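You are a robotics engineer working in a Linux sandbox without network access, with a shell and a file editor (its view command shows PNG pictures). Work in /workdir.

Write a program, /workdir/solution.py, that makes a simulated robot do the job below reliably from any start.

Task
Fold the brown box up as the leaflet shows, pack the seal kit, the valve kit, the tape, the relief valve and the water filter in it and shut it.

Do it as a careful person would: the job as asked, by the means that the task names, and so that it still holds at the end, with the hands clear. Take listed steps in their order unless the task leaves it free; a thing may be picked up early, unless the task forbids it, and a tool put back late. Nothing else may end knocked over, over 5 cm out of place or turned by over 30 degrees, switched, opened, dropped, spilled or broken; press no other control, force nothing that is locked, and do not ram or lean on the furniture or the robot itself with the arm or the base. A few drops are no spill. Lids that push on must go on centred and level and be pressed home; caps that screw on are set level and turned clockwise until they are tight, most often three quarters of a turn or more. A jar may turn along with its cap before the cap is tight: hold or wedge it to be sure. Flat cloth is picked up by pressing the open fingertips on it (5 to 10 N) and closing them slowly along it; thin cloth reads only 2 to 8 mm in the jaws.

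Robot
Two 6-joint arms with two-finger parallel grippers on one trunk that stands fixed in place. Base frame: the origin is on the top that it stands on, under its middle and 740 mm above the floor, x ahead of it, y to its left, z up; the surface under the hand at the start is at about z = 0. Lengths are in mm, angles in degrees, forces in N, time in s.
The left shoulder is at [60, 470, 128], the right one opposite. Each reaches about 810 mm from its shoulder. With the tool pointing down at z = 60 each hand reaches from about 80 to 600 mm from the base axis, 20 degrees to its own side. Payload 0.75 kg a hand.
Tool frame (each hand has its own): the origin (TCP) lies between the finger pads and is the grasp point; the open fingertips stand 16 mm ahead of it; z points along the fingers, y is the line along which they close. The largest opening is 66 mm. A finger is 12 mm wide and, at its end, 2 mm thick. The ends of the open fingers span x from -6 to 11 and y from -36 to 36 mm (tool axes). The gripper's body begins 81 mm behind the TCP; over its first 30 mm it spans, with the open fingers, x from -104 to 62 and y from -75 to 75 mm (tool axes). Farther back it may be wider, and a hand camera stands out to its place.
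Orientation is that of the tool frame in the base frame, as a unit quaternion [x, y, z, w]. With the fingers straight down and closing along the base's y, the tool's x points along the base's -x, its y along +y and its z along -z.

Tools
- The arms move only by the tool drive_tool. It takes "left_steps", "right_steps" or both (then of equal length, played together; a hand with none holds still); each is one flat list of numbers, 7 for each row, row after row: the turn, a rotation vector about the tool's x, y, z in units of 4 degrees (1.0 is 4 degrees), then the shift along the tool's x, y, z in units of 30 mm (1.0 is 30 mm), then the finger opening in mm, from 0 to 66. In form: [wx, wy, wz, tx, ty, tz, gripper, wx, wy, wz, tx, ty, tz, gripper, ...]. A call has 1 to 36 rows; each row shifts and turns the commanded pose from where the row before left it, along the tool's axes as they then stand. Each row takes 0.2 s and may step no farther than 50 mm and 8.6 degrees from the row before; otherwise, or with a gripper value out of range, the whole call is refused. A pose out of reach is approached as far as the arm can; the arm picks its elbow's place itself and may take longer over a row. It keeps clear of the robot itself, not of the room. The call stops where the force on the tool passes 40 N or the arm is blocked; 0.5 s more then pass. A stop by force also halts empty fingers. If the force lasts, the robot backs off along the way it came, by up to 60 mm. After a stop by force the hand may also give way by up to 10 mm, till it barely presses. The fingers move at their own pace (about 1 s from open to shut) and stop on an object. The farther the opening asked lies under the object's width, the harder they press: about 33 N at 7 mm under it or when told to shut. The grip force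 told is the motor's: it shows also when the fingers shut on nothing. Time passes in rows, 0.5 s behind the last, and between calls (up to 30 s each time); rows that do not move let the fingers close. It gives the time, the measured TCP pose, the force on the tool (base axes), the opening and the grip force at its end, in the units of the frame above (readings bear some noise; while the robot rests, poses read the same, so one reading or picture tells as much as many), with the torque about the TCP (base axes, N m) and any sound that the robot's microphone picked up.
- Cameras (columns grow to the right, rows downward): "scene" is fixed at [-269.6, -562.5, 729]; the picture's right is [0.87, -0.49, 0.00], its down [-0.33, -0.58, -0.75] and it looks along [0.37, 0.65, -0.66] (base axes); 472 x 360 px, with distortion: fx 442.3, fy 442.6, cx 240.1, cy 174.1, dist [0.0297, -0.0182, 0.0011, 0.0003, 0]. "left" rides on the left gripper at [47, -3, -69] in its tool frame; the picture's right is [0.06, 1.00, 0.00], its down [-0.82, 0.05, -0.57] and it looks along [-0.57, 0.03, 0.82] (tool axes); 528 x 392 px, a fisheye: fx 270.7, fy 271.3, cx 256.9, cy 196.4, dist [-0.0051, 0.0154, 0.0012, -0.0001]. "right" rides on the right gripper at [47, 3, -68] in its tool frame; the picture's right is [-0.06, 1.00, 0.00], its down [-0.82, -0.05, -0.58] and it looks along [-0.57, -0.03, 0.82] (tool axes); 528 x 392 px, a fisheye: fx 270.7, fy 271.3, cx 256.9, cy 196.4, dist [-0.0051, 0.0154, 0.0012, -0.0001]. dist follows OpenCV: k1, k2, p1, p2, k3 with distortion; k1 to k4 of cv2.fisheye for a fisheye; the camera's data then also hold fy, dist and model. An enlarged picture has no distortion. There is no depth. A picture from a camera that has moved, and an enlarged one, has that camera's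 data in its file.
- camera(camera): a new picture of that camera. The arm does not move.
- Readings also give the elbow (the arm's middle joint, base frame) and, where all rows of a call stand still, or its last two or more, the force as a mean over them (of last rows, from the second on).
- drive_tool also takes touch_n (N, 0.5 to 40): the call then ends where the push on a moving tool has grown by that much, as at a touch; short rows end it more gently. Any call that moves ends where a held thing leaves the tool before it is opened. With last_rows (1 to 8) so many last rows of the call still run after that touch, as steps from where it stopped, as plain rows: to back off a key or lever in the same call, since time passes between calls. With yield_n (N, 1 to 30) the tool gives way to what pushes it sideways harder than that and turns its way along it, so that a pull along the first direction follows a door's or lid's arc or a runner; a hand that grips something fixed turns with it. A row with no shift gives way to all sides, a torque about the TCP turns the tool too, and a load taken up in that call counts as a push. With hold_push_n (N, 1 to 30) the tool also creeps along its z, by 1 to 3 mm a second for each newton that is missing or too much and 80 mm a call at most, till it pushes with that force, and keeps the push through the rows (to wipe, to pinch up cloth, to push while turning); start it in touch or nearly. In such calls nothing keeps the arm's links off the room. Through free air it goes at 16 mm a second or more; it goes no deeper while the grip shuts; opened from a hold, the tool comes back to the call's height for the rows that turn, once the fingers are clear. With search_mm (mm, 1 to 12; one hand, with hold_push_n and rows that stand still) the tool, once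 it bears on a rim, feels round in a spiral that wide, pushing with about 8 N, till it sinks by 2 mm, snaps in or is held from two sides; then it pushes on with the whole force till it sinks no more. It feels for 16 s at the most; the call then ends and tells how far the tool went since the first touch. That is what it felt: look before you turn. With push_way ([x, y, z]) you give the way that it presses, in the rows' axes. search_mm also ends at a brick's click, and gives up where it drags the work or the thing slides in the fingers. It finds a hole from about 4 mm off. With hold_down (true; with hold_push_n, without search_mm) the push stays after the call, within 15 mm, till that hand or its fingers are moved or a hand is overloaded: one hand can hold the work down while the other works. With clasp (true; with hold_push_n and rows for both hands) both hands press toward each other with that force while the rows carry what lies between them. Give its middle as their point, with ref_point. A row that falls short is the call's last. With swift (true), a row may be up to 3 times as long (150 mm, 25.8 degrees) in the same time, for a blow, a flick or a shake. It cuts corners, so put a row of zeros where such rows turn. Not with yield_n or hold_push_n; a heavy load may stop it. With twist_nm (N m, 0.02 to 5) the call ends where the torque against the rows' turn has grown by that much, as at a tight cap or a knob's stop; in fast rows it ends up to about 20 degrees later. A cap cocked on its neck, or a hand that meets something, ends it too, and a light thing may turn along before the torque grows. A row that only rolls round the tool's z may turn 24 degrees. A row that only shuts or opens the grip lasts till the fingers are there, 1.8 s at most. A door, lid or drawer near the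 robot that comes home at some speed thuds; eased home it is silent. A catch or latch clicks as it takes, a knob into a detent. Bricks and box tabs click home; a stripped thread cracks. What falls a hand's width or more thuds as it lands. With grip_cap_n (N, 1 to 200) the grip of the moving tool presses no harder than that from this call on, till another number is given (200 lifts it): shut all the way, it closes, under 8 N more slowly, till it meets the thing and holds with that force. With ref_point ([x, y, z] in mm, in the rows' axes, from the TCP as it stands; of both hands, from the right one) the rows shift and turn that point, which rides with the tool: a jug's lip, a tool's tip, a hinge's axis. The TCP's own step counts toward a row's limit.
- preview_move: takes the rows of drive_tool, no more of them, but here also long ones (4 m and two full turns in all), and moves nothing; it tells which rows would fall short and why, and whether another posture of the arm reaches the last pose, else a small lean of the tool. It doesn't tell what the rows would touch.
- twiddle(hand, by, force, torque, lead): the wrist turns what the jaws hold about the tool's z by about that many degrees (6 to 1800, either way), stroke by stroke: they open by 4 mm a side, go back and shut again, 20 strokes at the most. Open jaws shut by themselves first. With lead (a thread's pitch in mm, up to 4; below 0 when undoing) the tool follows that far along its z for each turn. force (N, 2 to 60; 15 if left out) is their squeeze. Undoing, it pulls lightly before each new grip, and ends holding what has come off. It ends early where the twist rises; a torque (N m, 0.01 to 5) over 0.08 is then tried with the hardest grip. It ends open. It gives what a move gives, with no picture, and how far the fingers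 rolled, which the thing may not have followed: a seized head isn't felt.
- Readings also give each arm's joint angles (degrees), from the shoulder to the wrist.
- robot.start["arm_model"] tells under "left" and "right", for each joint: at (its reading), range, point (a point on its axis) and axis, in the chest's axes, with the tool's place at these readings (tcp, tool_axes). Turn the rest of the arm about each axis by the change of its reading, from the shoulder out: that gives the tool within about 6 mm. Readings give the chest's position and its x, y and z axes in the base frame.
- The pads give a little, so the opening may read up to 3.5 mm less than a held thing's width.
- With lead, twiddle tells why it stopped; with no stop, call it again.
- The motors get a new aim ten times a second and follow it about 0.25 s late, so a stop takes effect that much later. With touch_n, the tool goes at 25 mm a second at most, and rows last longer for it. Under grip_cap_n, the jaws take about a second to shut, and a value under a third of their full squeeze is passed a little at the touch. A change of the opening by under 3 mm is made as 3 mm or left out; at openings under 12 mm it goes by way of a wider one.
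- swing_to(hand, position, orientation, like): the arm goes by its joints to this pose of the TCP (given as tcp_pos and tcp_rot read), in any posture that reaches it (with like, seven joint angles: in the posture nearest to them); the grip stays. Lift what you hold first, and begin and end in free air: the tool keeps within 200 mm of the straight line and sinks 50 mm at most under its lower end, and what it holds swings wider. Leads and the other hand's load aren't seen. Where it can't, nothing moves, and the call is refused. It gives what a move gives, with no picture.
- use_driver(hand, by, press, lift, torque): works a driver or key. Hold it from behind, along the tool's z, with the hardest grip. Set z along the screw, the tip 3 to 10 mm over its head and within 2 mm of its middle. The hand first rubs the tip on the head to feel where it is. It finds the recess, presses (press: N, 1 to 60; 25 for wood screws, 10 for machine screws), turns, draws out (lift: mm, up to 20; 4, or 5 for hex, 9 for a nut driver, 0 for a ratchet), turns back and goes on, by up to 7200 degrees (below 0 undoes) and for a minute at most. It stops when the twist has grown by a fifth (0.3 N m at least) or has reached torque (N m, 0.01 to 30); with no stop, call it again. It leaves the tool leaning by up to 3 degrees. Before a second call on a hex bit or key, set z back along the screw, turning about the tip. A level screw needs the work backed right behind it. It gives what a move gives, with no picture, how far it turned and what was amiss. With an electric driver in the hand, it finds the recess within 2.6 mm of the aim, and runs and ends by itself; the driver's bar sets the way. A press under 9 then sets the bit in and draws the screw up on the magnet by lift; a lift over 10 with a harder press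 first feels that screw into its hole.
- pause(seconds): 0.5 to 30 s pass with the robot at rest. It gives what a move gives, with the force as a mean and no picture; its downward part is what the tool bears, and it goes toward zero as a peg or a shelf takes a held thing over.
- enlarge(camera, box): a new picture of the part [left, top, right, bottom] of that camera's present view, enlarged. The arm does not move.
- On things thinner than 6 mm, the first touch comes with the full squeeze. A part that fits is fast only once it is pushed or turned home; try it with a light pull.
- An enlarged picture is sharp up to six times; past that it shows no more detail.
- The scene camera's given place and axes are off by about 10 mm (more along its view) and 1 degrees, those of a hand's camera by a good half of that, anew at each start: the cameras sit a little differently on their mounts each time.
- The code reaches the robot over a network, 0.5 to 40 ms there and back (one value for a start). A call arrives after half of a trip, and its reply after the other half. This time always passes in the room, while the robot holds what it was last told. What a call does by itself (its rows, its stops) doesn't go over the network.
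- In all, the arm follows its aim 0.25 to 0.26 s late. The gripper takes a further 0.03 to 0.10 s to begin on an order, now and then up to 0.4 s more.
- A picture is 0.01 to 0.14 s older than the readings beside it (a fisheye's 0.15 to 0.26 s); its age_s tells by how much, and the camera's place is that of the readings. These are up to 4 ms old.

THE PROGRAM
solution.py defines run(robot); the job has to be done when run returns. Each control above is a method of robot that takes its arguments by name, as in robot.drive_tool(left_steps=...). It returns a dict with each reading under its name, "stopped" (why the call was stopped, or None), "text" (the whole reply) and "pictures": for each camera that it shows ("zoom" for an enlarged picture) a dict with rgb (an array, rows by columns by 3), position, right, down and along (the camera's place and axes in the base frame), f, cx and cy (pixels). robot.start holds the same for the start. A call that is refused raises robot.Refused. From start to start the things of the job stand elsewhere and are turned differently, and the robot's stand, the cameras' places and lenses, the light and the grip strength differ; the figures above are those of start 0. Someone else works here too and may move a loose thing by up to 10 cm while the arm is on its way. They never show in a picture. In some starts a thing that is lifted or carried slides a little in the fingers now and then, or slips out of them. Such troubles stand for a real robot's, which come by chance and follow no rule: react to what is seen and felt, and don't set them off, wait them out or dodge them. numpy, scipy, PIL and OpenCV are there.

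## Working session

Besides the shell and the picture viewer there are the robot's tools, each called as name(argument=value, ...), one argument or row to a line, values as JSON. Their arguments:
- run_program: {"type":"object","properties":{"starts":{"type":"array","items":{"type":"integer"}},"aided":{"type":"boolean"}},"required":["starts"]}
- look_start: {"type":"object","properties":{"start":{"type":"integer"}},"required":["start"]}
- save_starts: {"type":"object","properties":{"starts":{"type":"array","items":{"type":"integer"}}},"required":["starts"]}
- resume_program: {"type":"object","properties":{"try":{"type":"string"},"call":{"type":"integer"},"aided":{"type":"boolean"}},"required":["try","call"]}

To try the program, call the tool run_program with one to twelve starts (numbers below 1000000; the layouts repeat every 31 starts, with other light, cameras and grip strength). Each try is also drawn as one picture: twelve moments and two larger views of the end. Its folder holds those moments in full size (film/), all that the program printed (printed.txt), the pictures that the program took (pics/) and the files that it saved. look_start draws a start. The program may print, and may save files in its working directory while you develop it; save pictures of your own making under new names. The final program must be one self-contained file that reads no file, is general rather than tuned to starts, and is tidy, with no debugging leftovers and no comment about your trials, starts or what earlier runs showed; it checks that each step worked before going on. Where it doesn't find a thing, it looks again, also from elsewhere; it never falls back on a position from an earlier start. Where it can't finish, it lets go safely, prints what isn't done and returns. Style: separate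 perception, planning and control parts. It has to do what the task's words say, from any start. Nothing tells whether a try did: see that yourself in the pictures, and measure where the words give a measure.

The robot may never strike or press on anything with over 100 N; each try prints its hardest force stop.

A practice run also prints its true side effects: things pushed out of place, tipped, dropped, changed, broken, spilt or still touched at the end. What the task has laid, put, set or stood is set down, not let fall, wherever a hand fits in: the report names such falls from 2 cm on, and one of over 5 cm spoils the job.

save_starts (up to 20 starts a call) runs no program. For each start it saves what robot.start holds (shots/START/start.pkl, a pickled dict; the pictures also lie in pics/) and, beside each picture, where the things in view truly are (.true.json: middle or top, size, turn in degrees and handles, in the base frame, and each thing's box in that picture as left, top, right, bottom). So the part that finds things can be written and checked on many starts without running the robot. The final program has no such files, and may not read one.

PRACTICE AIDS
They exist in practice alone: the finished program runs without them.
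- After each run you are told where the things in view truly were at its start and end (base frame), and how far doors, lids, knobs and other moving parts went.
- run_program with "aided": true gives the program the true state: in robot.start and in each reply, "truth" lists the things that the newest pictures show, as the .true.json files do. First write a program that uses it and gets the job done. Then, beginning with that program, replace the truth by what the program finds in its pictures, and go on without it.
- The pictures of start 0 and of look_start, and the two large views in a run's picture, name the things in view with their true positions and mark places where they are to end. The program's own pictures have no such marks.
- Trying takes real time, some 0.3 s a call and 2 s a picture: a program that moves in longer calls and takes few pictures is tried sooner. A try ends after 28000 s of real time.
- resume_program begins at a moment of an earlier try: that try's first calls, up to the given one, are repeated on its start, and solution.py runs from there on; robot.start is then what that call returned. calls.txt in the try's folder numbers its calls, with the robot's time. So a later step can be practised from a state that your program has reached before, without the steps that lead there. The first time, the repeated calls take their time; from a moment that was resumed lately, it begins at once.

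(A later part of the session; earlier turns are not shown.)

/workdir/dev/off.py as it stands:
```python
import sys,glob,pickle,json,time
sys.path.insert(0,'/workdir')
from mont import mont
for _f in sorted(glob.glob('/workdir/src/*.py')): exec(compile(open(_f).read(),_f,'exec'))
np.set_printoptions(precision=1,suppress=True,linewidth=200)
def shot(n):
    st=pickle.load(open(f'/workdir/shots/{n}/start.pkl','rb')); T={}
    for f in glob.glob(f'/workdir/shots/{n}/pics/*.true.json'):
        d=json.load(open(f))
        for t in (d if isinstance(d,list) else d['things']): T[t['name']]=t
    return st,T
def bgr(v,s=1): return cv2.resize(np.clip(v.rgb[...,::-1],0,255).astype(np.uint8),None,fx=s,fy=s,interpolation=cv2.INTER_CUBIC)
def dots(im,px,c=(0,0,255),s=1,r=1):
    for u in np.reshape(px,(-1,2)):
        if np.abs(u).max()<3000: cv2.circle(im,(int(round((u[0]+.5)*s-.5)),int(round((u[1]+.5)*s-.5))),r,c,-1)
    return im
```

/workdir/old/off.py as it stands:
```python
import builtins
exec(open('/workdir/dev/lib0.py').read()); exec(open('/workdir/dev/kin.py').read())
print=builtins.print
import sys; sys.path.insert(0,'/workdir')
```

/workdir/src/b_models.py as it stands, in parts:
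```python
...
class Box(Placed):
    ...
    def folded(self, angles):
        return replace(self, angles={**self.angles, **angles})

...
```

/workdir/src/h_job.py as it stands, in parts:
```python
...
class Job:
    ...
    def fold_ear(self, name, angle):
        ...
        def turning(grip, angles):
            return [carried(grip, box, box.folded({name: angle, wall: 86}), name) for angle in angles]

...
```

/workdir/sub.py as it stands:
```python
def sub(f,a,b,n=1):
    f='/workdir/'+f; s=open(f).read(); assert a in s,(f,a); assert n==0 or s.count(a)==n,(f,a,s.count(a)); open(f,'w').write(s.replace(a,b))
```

```bash
cd /workdir && cat src/f_control.py src/g_cell.py dev/dbg.py; cat mk.sh log.sh
```

```text
# ======================================================================================
# Control
# ======================================================================================

class Link:
    """The calls to the robot, and its latest readings."""

    def __init__(self, robot):
        self.robot = robot
        self.readings = robot.start

    def call(self, name, **arguments):
        try:
            reply = getattr(self.robot, name)(**arguments)
        except self.robot.Refused as refusal:
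            raise Trouble(f"{name} was refused: {refusal}") from refusal
        if "left_tcp_pos" in reply:
            self.readings = reply
        return reply


class Arm:
    """Moves one hand to true poses, allowing for the errors, sag and friction of its soft joints."""

    WEIGHTS = vec(22.7, 14.2, 9.4, -1.7)                # N, to go with Kinematics.weight_levers
    SAG = vec(0, 0.14, 0.11, 0.3, 0.3, 0)               # degrees for each N m of weight
    GIVE = vec(0.7, 0.125, 0.135, 0.4, 0.8, 3.0)        # degrees for each N m of push
    LAG = vec(0.28, 0.38, 0.55, 0.18, 0.15, 0.35)       # degrees that friction holds a joint back
    LOADED_LAG = vec(0, 0.035, 0, 0, 0, 0)              # the same for each N m of weight

    def __init__(self, link, hand):
        self.link, self.hand = link, hand
        start = link.readings
        self.kinematics = Kinematics(start["arm_model"][hand], vec(*start["chest position"]))
        self.errors = ArmErrors()
        tcp, tool = self.read_pose()
        camera = View(hand, start["pictures"][hand])
        self.mount = (camera.position - tcp) @ tool, tool.T @ camera.axes
        self.gap = OPEN
        self.restart()

    def restart(self):
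        """Takes the arm as it stands. What the robot now holds as its command is known roughly only."""
        self.q = self.joints()
        self.aim = self.pose()
        self.lead, self.bias = np.zeros(6), np.zeros(6)
        self.commanded = self.command(self.q, ZERO, TIP)
        self.in_step = False

    def read(self, name):
        return self.link.readings[f"{self.hand}_{name}"]

    def read_pose(self):
        return vec(*self.read("tcp_pos")), Rotation.from_quat(self.read("tcp_rot")).as_matrix()

    def read_joints(self):
        rounded = np.array(self.read("joint angles"))[Kinematics.REAL_JOINTS] * self.kinematics.signs
        return self.kinematics.inverse(*self.read_pose(), rounded)

    def joints(self):
        return self.read_joints() + self.errors.joints

    def aim_of(self, q, contact=TIP):
        tcp, tool = self.kinematics.forward(q)
        return Aim(tcp + self.errors.base + tool @ contact, tool, contact=contact)

    def pose(self, contact=TIP):
        """Where the hand truly is."""
        return self.aim_of(self.joints(), contact)

    def miss(self):
        """From the last aim to where its point truly is."""
        return self.pose(self.aim.contact).point - self.aim.point

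    def joints_for(self, aims, near=None):
        return self.kinematics.inverse(np.array([aim.tcp for aim in aims]) - self.errors.base,
                                       np.array([aim.tool for aim in aims]), near)

    def balls(self, q=None, gap=None):
        centres, radii = arm_balls(self.kinematics, self.joints() if q is None else q,
                                   self.read("finger_gap") if gap is None else gap)
        return centres + self.errors.base, radii

    def command(self, q, force, contact):
        """The pose to ask for so that the joints come to rest at q and push with the force."""
        weight = self.kinematics.weight_levers(q) @ self.WEIGHTS
        return self.kinematics.forward(
            q - self.errors.joints - self.bias - self.SAG * weight
            + self.lead * (self.LAG + self.LOADED_LAG * np.abs(weight))
            + self.GIVE * self.kinematics.torques(q, contact, force))

    def advance(self, q, aim):
        """Takes one small step as commanded; gives its shift and turn in the tool's former axes."""
        self.lead = np.clip(self.lead + (q - self.q) / 0.08, -1, 1)
        self.q, self.aim = q, aim
        self.gap = self.gap if aim.gap is None else aim.gap
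        (tcp, tool), self.commanded = self.commanded, self.command(q, aim.force, aim.contact)
        return (self.commanded[0] - tcp) @ tool, to_rotvec(tool.T @ self.commanded[1])

    def steps_along(self, aims, speed=60.0):
        """Steps that run straight from aim to aim at so many mm a second."""
        steps, last = [], self.aim
        for aim in aims:
            start = last.tcp + last.tool @ aim.contact
            twist = to_rotvec(last.tool.T @ aim.tool)
            pace = aim.speed or speed
            count = 1 + int(max(np.linalg.norm(aim.point - start) / (0.2 * pace),
                                np.linalg.norm(twist) / min(7.0, 0.3 * pace),
                                np.linalg.norm(aim.force - last.force) / 6))
            for share in np.arange(1, count + 1) / count:
                steps.append(replace(aim, point=start + share * (aim.point - start),
                                     tool=last.tool @ from_rotvec(share * twist),
                                     force=last.force + share * (aim.force - last.force)))
            last = aim
        joints = self.joints_for(steps, self.q)
        if self.kinematics.room(joints).min() < min(0, self.kinematics.room(self.q)) - 1:
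            raise Trouble(f"the {self.hand} arm does not reach")
        return list(zip(joints, steps))

    def steps_through(self, way, gap=None):
        """Steps that run through a list of joint angles, easing in and out."""
        way = np.array(way)
        change = np.abs(np.diff(way, axis=0))
        length = np.r_[0, np.cumsum(np.linalg.norm(change / vec(4.5, 5, 7, 8, 9, 8), axis=1) + 1e-6)]
        pace = np.ones(int(length[-1]) + 3)
        pace[[0, -2, -1]] = 0.5, 0.6, 0.25
        along = np.cumsum(pace) / pace.sum() * length[-1]
        joints = np.array([np.interp(along, length, way[:, k]) for k in range(6)]).T
        return [(q, replace(self.aim_of(q), gap=gap)) for q in joints]

    def follow(self, aims, speed=60.0, rest=0, **options):
        return play({self: self.steps_along(aims, speed)}, rest, **options)

    def shift(self, by, speed=60.0, rest=0, **changes):
        return self.follow([self.aim.moved(by, **changes)], speed, rest)

    def grip(self, gap, **options):
        """Moves the fingers only; gives the opening that they come to."""
        play({self: [(self.q, replace(self.aim, gap=gap))]}, **options)
        return self.read("finger_gap")

    def trim(self):
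        """In free air: takes what the joints are still off by into all further commands."""
        off = self.joints() - self.q
        self.bias = np.clip(self.bias + 0.8 * off, -1.5, 1.5)
        self.q = self.joints()

    def swing(self, q):
        """Goes there by the robot's own joint move, after which its command is known exactly."""
        self.lead, self.bias = np.sign(q - self.q), np.zeros(6)
        tcp, tool = self.command(q, ZERO, TIP)
        like = np.insert(q * self.kinematics.signs, 2, 0)
        reply = self.link.call("swing_to", hand=self.hand, position=tcp.tolist(), like=like.tolist(),
                               orientation=Rotation.from_matrix(tool).as_quat().tolist())
        self.q, self.aim, self.commanded, self.in_step = q, self.aim_of(q), (tcp, tool), True
        if reply["stopped"]:
            self.restart()
            raise Trouble(reply["stopped"])


def play(steps, rest=0, **options):
    """Runs steps for one arm or for both together, then so many still rows; gives the replies' text."""
    link = next(iter(steps)).link
    rows = {arm: [] for arm in steps}
    for index in range(max(map(len, steps.values())) + rest):
        moves = {arm: arm.advance(*own[min(index, len(own) - 1)]) for arm, own in steps.items()}
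        parts = 1 + int(max(max(np.linalg.norm(shift) / 48, np.linalg.norm(twist) / 8.4)
                            for shift, twist in moves.values()))
        for arm, (shift, twist) in moves.items():
            rows[arm] += [[*(twist / parts / 4), *(shift / parts / 30 @ from_rotvec(twist * k / parts)), arm.gap]
                          for k in range(parts)]
    text = ""
    for first in range(0, max(map(len, rows.values())), 36):
        batch = {f"{arm.hand}_steps": np.ravel(own[first:first + 36]).tolist() for arm, own in rows.items()}
        reply = link.call("drive_tool", **batch, **options)
        text += reply["text"]
        if reply["stopped"] or "out of reach" in reply["text"]:
            for arm in rows:
                arm.restart()
            raise Trouble(reply["stopped"] or "a move fell short")
    return text


class Cell:
    """Both arms, the cameras and what is known of the table."""

    def __init__(self, robot):
        self.link = Link(robot)
        self.arms = {hand: Arm(self.link, hand) for hand in ("left", "right")}
        self.room = Room([arm.kinematics.shoulder for arm in self.arms.values()])
        self.colour = CardColour()
        self.scene = View("scene", robot.start["pictures"]["scene"])

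    @property
    def box(self):
        return self.room.box

    def other(self, arm):
        return self.arms["left" if arm.hand == "right" else "right"]

    def assess(self, arm, motions, boxes=None, spared=()):
        return Planner(arm, self.room).assess(motions, boxes or [self.box], spared)

    def travel(self, goals):
        """Takes one arm or both through free air to their aims, by way of their rest if need be."""
        if not (self.try_travel(goals)
                or self.try_travel({arm: self.resting(arm) for arm in goals}) and self.try_travel(goals)):
            raise Trouble("an arm has no free way")
        for arm in goals:
            if not arm.in_step:
                arm.swing(arm.q)

    def try_travel(self, goals):
        """Moves the arms together if they can, else in turn; tells whether there was a way."""
        joints = {arm: arm.joints_for([aim])[0] for arm, aim in goals.items()}
        gaps = {arm: max(arm.read("finger_gap"), aim.gap or 0) for arm, aim in goals.items()}

        def steps(arm, other_balls=None):
            way = Planner(arm, self.room, other_balls).route(joints[arm], gaps[arm])
            return way and arm.steps_through(way, goals[arm].gap)

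        for arm in goals:
            arm.bias = np.zeros(6)
        if len(goals) == 2:
            both = {arm: steps(arm) for arm in goals}
            if all(both.values()) and self.pass_freely(both, gaps):
                play(both)
                return True
        for first in goals:
            second = self.other(first)
            plan = {first: steps(first, second.balls())}
            if plan[first] and second in goals:
                plan[second] = steps(second, first.balls(joints[first], gaps[first]))
            if all(plan.values()):
                for arm, own in plan.items():
                    play({arm: own})
                return True
        return False

    @staticmethod
    def pass_freely(steps, gaps):
        apart = []
        for index in range(max(map(len, steps.values()))):
            (centres, radii), (other_centres, other_radii) = (
                arm.balls(own[min(index, len(own) - 1)][0], gaps[arm]) for arm, own in steps.items())
            apart.append((cdist(centres, other_centres) - radii[:, None] - other_radii).min())
        return min(apart) > max(8, min(35, apart[0] - 2, apart[-1] - 2))

    def look(self, arm):
        """A picture by the hand's camera, with that camera's true place."""
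        view = View(arm.hand, self.link.call("camera", camera=arm.hand)["pictures"][arm.hand])
        view.joints = arm.read_joints()
        view.position, view.axes = arm.errors.camera_place(arm.kinematics, view)
        view.hands = self.hand_balls()
        return view

    def wait(self, seconds=0.5):
        return self.link.call("pause", seconds=seconds)["text"]

    def hand_balls(self):
        return tuple(np.concatenate(parts) for parts in zip(*(arm.balls() for arm in self.arms.values())))

    def zoom(self, point, width):
        """An enlarged picture by the scene camera of so many mm round a point."""
        scene = self.scene
        half = vec(0.5, 0.38) * width * scene.focal / np.linalg.norm(point - scene.position)
        size = vec(*scene.rgb.shape[1::-1])
        middle = np.clip(scene.project(point), np.minimum(half, size / 2), np.maximum(size - half, size / 2))
        corners = np.r_[np.maximum(middle - half, 0), np.minimum(middle + half, size)]
        reply = self.link.call("enlarge", camera="scene", box=corners.astype(int).tolist())
        view = View("scene", reply["pictures"]["zoom"])
        view.position, view.axes = scene.position, scene.axes @ scene.told[1].T @ view.axes
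        view.hands = self.hand_balls()
        return view

    def resting(self, arm):
        """The open hand high and drawn back to its own side."""
        toward = self.box.at(0, 0, 0) - arm.kinematics.shoulder
        return replace(arm.aim_of(vec(0.8 * atan2(toward[1], toward[0]), -28, 108, 0, 85, 0)), gap=OPEN)

    def rest(self):
        self.travel({arm: self.resting(arm) for arm in self.arms.values()})

    def find_blank(self):
        box, seen = search_blank(self.scene, self.colour, vec(120, 0), 320, range(0, 360, 6))
        self.colour.learn(self.scene, box)
        box, seen = search_blank(self.scene, self.colour, vec(box.x, box.y), 40, box.yaw + np.arange(-6, 7, 2))
        self.room.box, _ = fit_box([self.scene], box, self.colour, {"x": 10, "y": 10, "yaw": 3}, (6, 3))
        self.back, self.front = sorted(self.arms.values(), key=lambda arm: -box.local(arm.kinematics.shoulder)[1])

    def calibrate(self):
        """Learns the errors of arms and cameras from pictures of the flat blank."""
        postures = []
        for arm, end in ((self.back, 1), (self.front, -1)):
            targets = [self.box.at(x, end * y, 0) for x in (-110, 0, 110) for y in (-30, 60, 130)]
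            postures.append(spread_out(Planner(arm, self.room).lookouts(arm.mount, targets, (170, 260), 900), 5))
        views = []
        for pair in zip(*postures):
            goals = {arm: arm.aim_of(q) for arm, q in zip((self.back, self.front), pair)}
            crowded = Planner(self.back, self.room, self.front.balls(pair[1])).clearance(pair[0], OPEN)[0] < 40
            for lookers in ([[arm] for arm in goals] if crowded else [goals]):
                try:
                    self.travel({arm: goals[arm] if arm in lookers else self.resting(arm) for arm in goals})
                except Trouble:
                    continue
                self.wait()
                views += [self.look(arm) for arm in lookers]
        errors = {}
        for hand, arm in self.arms.items():
            shift, contrast = camera_shift([view for view in views if view.camera == hand], arm.mount)
            errors[hand] = ArmErrors(np.r_[np.zeros(9), shift, ZERO])
        for view in views:
            view.position, view.axes = errors[view.camera].camera_place(self.arms[view.camera].kinematics, view)
        sightings = [(view, align_view(view, self.box, self.colour)) for view in views]
        errors, self.room.box, miss = fit_arm_errors(
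            {hand: arm.kinematics for hand, arm in self.arms.items()},
            [(view, edges) for view, edges in sightings if len(edges[0]) > 50], errors, self.box)
        note("calib", [len(edges[0]) for _, edges in sightings], round(miss, 2))
        for hand, arm in self.arms.items():
            arm.errors = errors[hand]
        self.rest()
        self.scene = View("scene", self.link.call("camera", camera="scene")["pictures"]["scene"])
        self.scene.hands = self.hand_balls()
        align_view(self.scene, self.box, self.colour)

    def measure(self, doubtful=(), loose=(), slack=5.0):
        """Looks with all cameras where the box is. `doubtful` creases may stand at any angle."""
        self.wait()
        views = [self.look(arm) for arm in self.arms.values()] + [self.zoom(self.box.at(0, 30, 30), 560)]
        box = self.box
        for name in doubtful:
            box = scan_crease(views, box, self.colour, name, range(0, 121, 4))
        spreads = {"x": slack, "y": slack, "yaw": slack / 2.5, **dict.fromkeys([*doubtful, *loose], 5.0)}
        self.room.box, _ = fit_box(views, box, self.colour, spreads)

import pickle,time,os,traceback,builtins
np.set_printoptions(precision=1,suppress=True,linewidth=200)
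T={}; LOG=[]; CALLS=[0]; CELL=[None]; PICS=[]; SEEN=[]
def note(*a):
    with open('out.txt','a') as f: builtins.print(*a,file=f)
def _truth(r):
    if 'truth' in r: SEEN[:]=[t['name'].replace('brown box ','') for t in r['truth']]
    for t in r.get('truth',[]): T[t['name'].replace('brown box ','')]=t
_call=Link.call
def _dcall(self,name,**k):
    r=_call(self,name,**k); CALLS[0]+=1; _truth(r); c=CELL[0]
    if 'left_tcp_pos' in r:
        extra=[l for l in r['text'].split('\n') if l and not l.startswith(('time','left_','right_','chest','left joints','right joints','stops so far'))]
        if extra: note('  !',[e[:230] for e in extra])
        if c and name=='drive_tool': LOG.append({h:(a.read_joints(),a.kinematics.inverse(*a.commanded,a.q),a.lead.copy(),a.aim.force,a.kinematics.weight_levers(a.q),len(k.get(h+'_steps',[]))//7,a.read('wrist_force')) for h,a in c.arms.items()})
    return r
Link.call=_dcall
def _wrapview(f):
    def g(self,*a,**k):
        v=f(self,*a,**k); d=dict(v.__dict__); d['rgb']=np.round(v.rgb).astype(np.uint8); b=self.room.box
        PICS.append((d,(b.x,b.y,b.yaw,dict(b.angles)),dict(T),list(SEEN),CALLS[0])); return v
    return g
Cell.look=_wrapview(Cell.look); Cell.zoom=_wrapview(Cell.zoom)
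NAMES={'front':'front wall','rim':'wall top','inner':'inner wall','back':'back wall','flap':'lid flap','left wing':'left lid wing','right wing':'right lid wing'}
def true_angles(): return {n:T[NAMES.get(n,n)]['now'] for n in HINGES if NAMES.get(n,n) in T}
def true_box():
    b=T['brown box']; return Box(*b['centre'][:2],b['yaw']).folded(true_angles())
def short(n): return ''.join(w[0] for w in n.split()) if ' ' in n else n
def state():
    if 'brown box' not in T: return ''
    b=T['brown box']
    return f"[{b['centre'][0]:.0f} {b['centre'][1]:.0f} {b['yaw']:.0f}"+(f" t{b['tilt']}" if b.get('tilt') else '')+"] "+' '.join(f"{short(n)}{'=' if NAMES.get(n,n) in SEEN else '~'}{a:.0f}" for n,a in true_angles().items() if abs(a)>.5)
def show(arm,tag='',only=None):
    c=CELL[0]; B=c.box; s=state()
    if only: s=' '.join(w for w in s.split() if w[0] in '[-0123456789t' or w.replace('~','=').split('=')[0] in only.split())
    f=lambda v:' '.join(f'{x:.1f}' for x in v)
    note(f"{str(tag):6} #{CALLS[0]} {arm.hand[0]} ({f(B.local(arm.pose(arm.aim.contact).point))}) e({f(arm.miss()@B.axes)}) F({' '.join(f'{x:.0f}' for x in vec(*arm.read('wrist_force'))@B.axes)}) g{arm.read('finger_gap'):.0f}",s)
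def key(r): return '_'.join(f'{v:.0f}' for v in r['left_tcp_pos']+r['right_tcp_pos'])
def _plain(o):
    if type(o).__module__==Box.__module__: return {'__c':type(o).__name__,'d':{k:_plain(v) for k,v in o.__dict__.items() if k not in('link','front','back','frames')}}
    if isinstance(o,dict): return {k:_plain(v) for k,v in o.items()}
    if isinstance(o,list): return [_plain(v) for v in o]
    return o
def _live(o):
    if isinstance(o,dict) and '__c' in o:
        x=object.__new__(globals()[o['__c']]); x.__dict__.update({k:_live(v) for k,v in o['d'].items()}); return x
    if isinstance(o,dict): return {k:_live(v) for k,v in o.items()}
    if isinstance(o,list): return [_live(v) for v in o]
    return o
def checkpoint(c,name):
    r=c.link.call('pause',seconds=0.5); note('CHECKPOINT',name,'call',CALLS[0],'t',r['time'],state())
    os.makedirs('/tmp/ck',exist_ok=True)
    pickle.dump((name,CALLS[0],_plain(c),c.front.hand,dict(T),np.r_[r['left_tcp_pos'],r['right_tcp_pos'],r['time']]),open(f"/tmp/ck/{r['time']:.1f}_{key(r)}.pkl",'wb'))
def restore(robot):
    import glob
    r=robot.start; k=np.r_[r['time'],r['left_tcp_pos'],r['right_tcp_pos']]
    f=min(glob.glob('/tmp/ck/*.pkl'),key=lambda f:np.abs(np.array([float(x) for x in f[8:-4].split('_')])-k).sum()-1e-6*os.path.getmtime(f))
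    name,CALLS[0],p,fh,t,_=pickle.load(open(f,'rb')); T.update(t); c=_live(p); c.link=Link(robot)
    for a in c.arms.values(): a.link=c.link
    c.front=c.arms[fh]; c.back=c.other(c.front); note('RESUMED',name,f,k); return c,name
def aided_room(c):
    for n,a in(('box leaflet','leaflet'),('spares board','board')):
        if n in T: setattr(c.room,a,Placed(*T[n]['centre'][:2],T[n]['yaw']))
    if c.room.leaflet is None and abs(wrap(c.box.yaw))<90: c.room.leaflet=Placed(385,85,-90)
def run(robot):
    t=time.time(); _truth(robot.start)
    try:
        if robot.start['time']<1: c,name=Cell(robot),None
        else: c,name=restore(robot)
        CELL[0]=c; exp(c,name)
    except Exception: note('EXC',' < '.join(f'{f.name}:{f.lineno}' for f in traceback.extract_tb(__import__('sys').exc_info()[2])[::-1]),traceback.format_exc().strip().split(chr(10))[-1])
    finally:
        pickle.dump((LOG,PICS),open('log.pkl','wb')); note('real',round(time.time()-t),'cpu',round(time.process_time()),state())
def setup(c):
    c.find_blank(); aided_room(c)
    for a in c.arms.values(): a.swing(Planner(a,c.room).raised(a.q,30))
    c.rest()
    c.zoom(vec(200,0,0),1500); aided_room(c)
    c.calibrate(); aided_room(c); c.off=vec(c.box.x,c.box.y,c.box.yaw)-vec(*T['brown box']['centre'][:2],T['brown box']['yaw'])
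    checkpoint(c,'cal')
def inst():
    if 'DRY' in globals(): return int(os.environ.get('I',0))
    for i in range(99):
        try: os.mkdir(f'/tmp/inst/{i}'); note('instance',i); return i
        except FileExistsError: pass
_measure=Cell.measure
USE_TRUTH=True
def _dmeasure(c,doubtful=(),loose=(),*a,**k):
    if 'DRY' in globals(): return
    r=_measure(c,doubtful,loose,*a,**k); b=c.box; ta=true_angles()
    d=vec(b.x,b.y,b.yaw)-vec(*T['brown box']['centre'][:2],T['brown box']['yaw'])-c.off; d[2]=wrap(d[2])
    note(f"meas #{CALLS[0]} t{c.link.readings['time']:.0f}",d,*[f"{short(n)} {b.angles[n]:.0f}/{ta.get(n,-99):.0f}" for n in (*doubtful,*loose)])
    bad={n:ta[n] for n in (*doubtful,*loose) if NAMES.get(n,n) in SEEN and abs(ta[n]-b.angles[n])>6}
    if USE_TRUTH and bad: note('  BAD',bad); c.room.box=b.folded(bad)
    return r
Cell.measure=_dmeasure
def go(c,at,upto=99):
    if at is None: setup(c)
    j=Job(c); first=0 if at in(None,'cal') else int(at[1:])+1 if at[0]=='s' else 99
    for i,(what,f) in enumerate(j.steps()):
        if first<=i<=upto: f(); checkpoint(c,f's{i}')
    return j
def peek(c,arm,tag,at=(0,-40,30),w=380,only=None):
    c.zoom(c.box.at(*at),w); show(arm,tag,only)
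def why(c,arm,m,box=None,spared=()):
    P=Planner(arm,c.room); box=box or c.box; out=[]
    for q,aim in zip(arm.joints_for(m),m):
        ce,ra=arm.balls(q,aim.gap or 0); nf=2*len(FINGER_BALLS)
        d={'thing':c.room.things_distance(ce)-ra,'room':c.room.distance(ce)-ra,'plinth':(c.room.plinth_distance(ce)-ra)[:-LINK_BALLS],'box':np.r_[box.distance(ce[:nf],spared)+8,box.distance(ce[nf:])]-ra,'table':np.r_[np.full(nf,99),ce[nf:,2]]-ra}
        k=min(d,key=lambda k:d[k].min()); e=P.ease(q[None])[0]
        out.append((f"{k}{d[k].argmin()}:{d[k].min():.0f}" if d[k].min()<18 else '.')+(f"/e{e:.0f}" if e<-2 else ''))
    note('why',arm.hand[0],*out)
_ts=Job.take_stand
def _dts(self,styles,motion,panel,spots,boxes,spared):
    if os.environ.get('WHY'):
        for s in styles[:int(os.environ['WHY'])]:
            for a in(self.cell.back,self.cell.front): why(self.cell,a,motion(s),boxes[0])
    return _ts(self,styles,motion,panel,spots,boxes,spared)
Job.take_stand=_dts
cd /workdir; cat src/*.py dev/dbg.py dev/e.py > solution.py; rm -rf /tmp/inst; mkdir -m 777 /tmp/inst
#!/bin/bash
# prints out.txt of every start of the newest run (or run $1)
cd /workdir; n=${1:-$(ls runs | tail -1 | cut -d_ -f1)}; date +%H:%M
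for d in runs/${n}_*; do echo "### $d"; grep -v -E "${X:-^calib}" $d/out.txt | grep -E "${G:-.}" | cut -c1-${W:-170} | tail -${N:-60}; done
```

```bash
cd /workdir && python3 - <<'E'
from sub import sub
sub('src/h_job.py','box.folded({name: angle, wall: 86})','box.folded({name: angle, wall: 92})')
E
cat dry.py | head -60; ./mk.sh; python3 dry.py 0 4 2>&1 | tail -30
```

```text
import sys,os
exec(open('/workdir/dev/off.py').read())
exec(compile(open('/workdir/solution.py').read(),'/workdir/solution.py','exec'))
_d='/tmp/dry'+os.environ.get('D',''); os.makedirs(_d,exist_ok=True); os.chdir(_d)
class R:
    class Refused(Exception): pass
    def __init__(s,st):
        s.start=st; s.r=dict(st); s.K={h:Kinematics(st['arm_model'][h],vec(*st['chest position'])) for h in('left','right')}; s.c={}
    def put(s,h,p,Rm,q=None):
        K=s.K[h]; s.c[h]=p,Rm; q=K.inverse(p,Rm,np.array(q or s.r[h+'_joint angles'])[K.REAL_JOINTS]*K.signs); q=q+Arm.SAG*(K.weight_levers(q)@Arm.WEIGHTS); p,Rm=K.forward(q)
        s.r[h+'_tcp_pos']=list(p); s.r[h+'_tcp_rot']=list(Rotation.from_matrix(Rm).as_quat()); s.r[h+'_joint angles']=list(np.insert(q*K.signs,2,0))
    def out(s,t=0): s.r['time']+=t+.5; return dict(s.r,text='',stopped=None)
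    def drive_tool(s,**k):
        n=0
        for h in('left','right'):
            for i,w in enumerate(np.reshape(k.get(h+'_steps',[]),(-1,7))):
                assert np.linalg.norm(w[:3])*4<8.6 and np.linalg.norm(w[3:6])*30<50
                p,Rm=s.c[h]; s.put(h,p+Rm@w[3:6]*30,Rm@from_rotvec(w[:3]*4)); s.r[h+'_finger_gap']=w[6]; n=i+1
        return s.out(n*.2)
    def swing_to(s,hand,position,orientation,like=None):
        s.put(hand,np.array(position),Rotation.from_quat(orientation).as_matrix(),like); return s.out(1)
    def pause(s,**k): return s.out()
    def camera(s,camera): return {'pictures':s.start['pictures']}
    def enlarge(s,**k): return {'pictures':{'zoom':s.start['pictures']['scene']}}
def _cal(c): c.room.box=true_box()
Cell.calibrate=_cal
checkpoint=lambda c,n: note('CHECKPOINT',n,round(c.link.readings['time']))
DRY=True
for n in sys.argv[1:]:
    st,tr=shot(n); st['truth']=list(tr.values()); T.clear(); open('out.txt','w'); run(R(st))
    print('==',n,''.join(l[:200] for l in open('out.txt') if ' #' not in l or os.environ.get('V'))[-int(os.environ.get('L',1500)):])
pair 16.3 16.1 16.5
CHECKPOINT lifted 218
CHECKPOINT front 235
real 11 cpu 12 [79 160 8] 

== 4 CHECKPOINT cal 7
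pair 16.4 16.4 16.2
CHECKPOINT s0 36
berth [0. 0. 0.] 14
slide 17.4
CHECKPOINT s1 49
pair 16.3 16.1 16.2
CHECKPOINT s2 78
pair 13.9 13.8 16.2
CHECKPOINT s3 100
pair 16.3 15.9 17.5
CHECKPOINT s4 124
pair 16.9 16.7 17.6
CHECKPOINT s5 149
pair 15.5 16.1 15.2
CHECKPOINT s6 179
berth [0. 0. 0.] 20
slide 16.8
CHECKPOINT s7 193
pair -7.7 14.2 -3.4
pair 16.3 16.1 16.5
CHECKPOINT lifted 221
CHECKPOINT front 238
real 12 cpu 23 [56 180 6] 
```

```bash
cd /workdir; ls runs | tail -5
```

```text
035_start2
036_start2
037_start2
038_start2
039_start2
```

run_program(
  starts=[0,4],
  aided=true,
)

```text
start 0: the program ran to its end; ended at 410 s after 264 calls; force stops 0; side effects: kit box is still touched; kit box front is still touched; kit box inner is still touched; picture: runs/040_start0/film.png
truly, at the start (base frame, mm): brown box middle [79.0, 160.0, 2.0], turned 8.0 degrees; seal kit middle [28.0, -129.0, 22.0], turned -6.0 degrees; brown box inside top [79.0, 162.0, 3.0], turned 8.0 degrees; valve kit middle [21.0, -229.0, 22.0], turned -1.0 degrees; tape middle [127.0, -136.0, 21.0], turned -94.0 degrees; relief valve middle [126.0, -236.0, 23.0], turned -94.0 degrees; water filter middle [214.0, -192.0, 23.0], turned -4.0 degrees; brown box right lid wing middle [169.0, 391.0, 2.0], turned to 0.0 degrees (shut 90.0, open 0.0); brown box right back ear middle [195.0, 286.0, 2.0], turned to 0.0 degrees (shut 90.0, open 0.0); brown box right side middle [211.0, 180.0, 2.0], turned to 0.0 degrees (shut 90.0, open 0.0); box leaflet middle [395.0, 89.0, 133.0], turned -90.0 degrees; spares board middle [109.0, -185.0, 6.0], turned -94.0 degrees; brown box lid middle [48.0, 369.0, 2.0], turned to 0.0 degrees (shut 90.0, open 0.0); orange t-shirt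 middle [617.0, -284.0, 46.0], its own corners (two of the hem, then the upper outer ends) [[518.0, -241.0, 2.0], [550.0, -259.0, 1.0], [520.0, -323.0, 30.0], [520.0, -309.0, 4.0]], the middle of its top edge [675.0, -305.0, 79.0], 12% lying open; brown box back wall middle [63.0, 268.0, 2.0], turned to -0.0 degrees (shut 90.0, open 0.0)
truly, at the end (base frame, mm): brown box middle [174.0, 167.0, 1.0], turned 0.0 degrees; seal kit middle [28.0, -129.0, 22.0], turned -6.0 degrees; brown box inside top [174.0, 169.0, 3.0], turned 0.0 degrees; valve kit middle [21.0, -229.0, 22.0], turned -1.0 degrees; tape middle [127.0, -136.0, 21.0], turned -94.0 degrees; relief valve middle [126.0, -236.0, 23.0], turned -94.0 degrees; water filter middle [214.0, -192.0, 23.0], turned -4.0 degrees; brown box wall top middle [174.0, 86.0, 57.0], turned to 41.6 degrees (shut 90.0, open 0.0); brown box inner wall middle [174.0, 107.0, 42.0], turned to 94.3 degrees (shut 90.0, open 0.0); brown box front wall middle [174.0, 85.0, 28.0], turned to 88.1 degrees (shut 90.0, open 0.0); brown box right back ear middle [254.0, 248.0, 30.0], turned to 84.0 degrees (shut 90.0, open 0.0); brown box back wall middle [175.0, 275.0, 2.0], turned to 0.2 degrees (shut 90.0, open 0.0); brown box right front ear middle [253.0, 88.0, 31.0], turned to 89.3 degrees (shut 90.0, open 0.0); brown box right side middle [283.0, 166.0, 28.0], turned to 85.0 degrees (shut 90.0, open 0.0); brown box left front ear middle [94.0, 89.0, 31.0], turned to 89.3 degrees (shut 90.0, open 0.0); brown box left back ear middle [95.0, 248.0, 30.0], turned to 85.1 degrees (shut 90.0, open 0.0)
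truly, parts that move: brown box right lid wing turns from 90 (shut) to 0 (open) degrees: 0 at the start, 0 to 0.1 on the way, 0.1 at the end; brown box right back ear turns from 90 (shut) to 0 (open) degrees: 0 at the start, -25.2 to 147.5 on the way, 84 at the end; brown box right side turns from 90 (shut) to 0 (open) degrees: 0 at the start, 0 to 145.4 on the way, 85 at the end; brown box lid turns from 90 (shut) to 0 (open) degrees: 0 at the start, 0 to 0 on the way, 0 at the end; brown box back wall turns from 90 (shut) to 0 (open) degrees: -0 at the start, -1.1 to 0.3 on the way, 0.2 at the end; brown box right front ear turns from 90 (shut) to 0 (open) degrees: -0 at the start, -25.2 to 142.2 on the way, 89.3 at the end; brown box front wall turns from 90 (shut) to 0 (open) degrees: -0 at the start, -0 to 92.1 on the way, 88.1 at the end; brown box wall top turns from 90 (shut) to 0 (open) degrees: -0 at the start, -0 to 52.8 on the way, 41.6 at the end

start 4: the program ran to its end; ended at 367 s after 238 calls; force stops 0; side effects: kit box is still touched; kit box front is still touched; kit box inner is still touched; picture: runs/040_start4/film.png
truly, at the start (base frame, mm): brown box middle [56.0, 180.0, 2.0], turned 6.0 degrees; seal kit middle [27.0, -151.0, 22.0], turned 3.0 degrees; brown box inside top [56.0, 182.0, 3.0], turned 6.0 degrees; valve kit middle [36.0, -251.0, 22.0], turned 8.0 degrees; tape middle [126.0, -142.0, 21.0], turned -85.0 degrees; relief valve middle [141.0, -241.0, 23.0], turned -85.0 degrees; water filter middle [221.0, -183.0, 23.0], turned 5.0 degrees; brown box right lid wing middle [154.0, 407.0, 2.0], turned to 0.0 degrees (shut 90.0, open 0.0); orange t-shirt middle [616.0, -284.0, 46.0], its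 own corners (two of the hem, then the upper outer ends) [[518.0, -241.0, 2.0], [550.0, -260.0, 1.0], [520.0, -324.0, 30.0], [520.0, -309.0, 4.0]], the middle of its top edge [675.0, -305.0, 79.0], 12% lying open; brown box right back ear middle [176.0, 302.0, 2.0], turned to 0.0 degrees (shut 90.0, open 0.0); spares board middle [116.0, -193.0, 6.0], turned -85.0 degrees; brown box right side middle [188.0, 195.0, 2.0], turned to 0.0 degrees (shut 90.0, open 0.0); box leaflet middle [450.0, 85.0, 133.0], turned -98.0 degrees; brown box lid middle [33.0, 390.0, 2.0], turned to 0.0 degrees (shut 90.0, open 0.0)
truly, at the end (base frame, mm): brown box middle [177.0, 168.0, 1.0], turned 0.0 degrees; seal kit middle [27.0, -151.0, 22.0], turned 3.0 degrees; brown box inside top [177.0, 170.0, 3.0], turned 0.0 degrees; valve kit middle [36.0, -251.0, 22.0], turned 8.0 degrees; tape middle [126.0, -142.0, 21.0], turned -85.0 degrees; relief valve middle [141.0, -241.0, 23.0], turned -85.0 degrees; water filter middle [221.0, -183.0, 23.0], turned 5.0 degrees; brown box wall top middle [176.0, 88.0, 57.0], turned to 51.5 degrees (shut 90.0, open 0.0); brown box inner wall middle [177.0, 112.0, 44.0], turned to 74.3 degrees (shut 90.0, open 0.0); brown box front wall middle [176.0, 86.0, 28.0], turned to 88.7 degrees (shut 90.0, open 0.0); brown box right back ear middle [256.0, 248.0, 30.0], turned to 86.6 degrees (shut 90.0, open 0.0); brown box back wall middle [177.0, 277.0, 2.0], turned to 0.2 degrees (shut 90.0, open 0.0); brown box left front ear middle [97.0, 90.0, 30.0], turned to 89.9 degrees (shut 90.0, open 0.0); brown box right side middle [285.0, 168.0, 28.0], turned to 86.0 degrees (shut 90.0, open 0.0); brown box left back ear middle [98.0, 249.0, 30.0], turned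 to 86.4 degrees (shut 90.0, open 0.0); brown box left side middle [68.0, 169.0, 28.0], turned to 86.1 degrees (shut 90.0, open 0.0)
truly, parts that move: brown box right lid wing turns from 90 (shut) to 0 (open) degrees: 0 at the start, 0 to 0 on the way, 0 at the end; brown box right back ear turns from 90 (shut) to 0 (open) degrees: 0 at the start, -27.9 to 147.5 on the way, 86.6 at the end; brown box right side turns from 90 (shut) to 0 (open) degrees: 0 at the start, 0 to 146.6 on the way, 86 at the end; brown box lid turns from 90 (shut) to 0 (open) degrees: 0 at the start, 0 to 0 on the way, -0 at the end; brown box back wall turns from 90 (shut) to 0 (open) degrees: -0 at the start, -1 to 0.2 on the way, 0.2 at the end; brown box right front ear turns from 90 (shut) to 0 (open) degrees: -0 at the start, -27.9 to 140.9 on the way, 90 at the end; brown box front wall turns from 90 (shut) to 0 (open) degrees: -0 at the start, -0 to 91.8 on the way, 88.7 at the end; brown box wall top turns from 90 (shut) to 0 (open) degrees: -0 at the start, -0 to 63.1 on the way, 51.5 at the end
```

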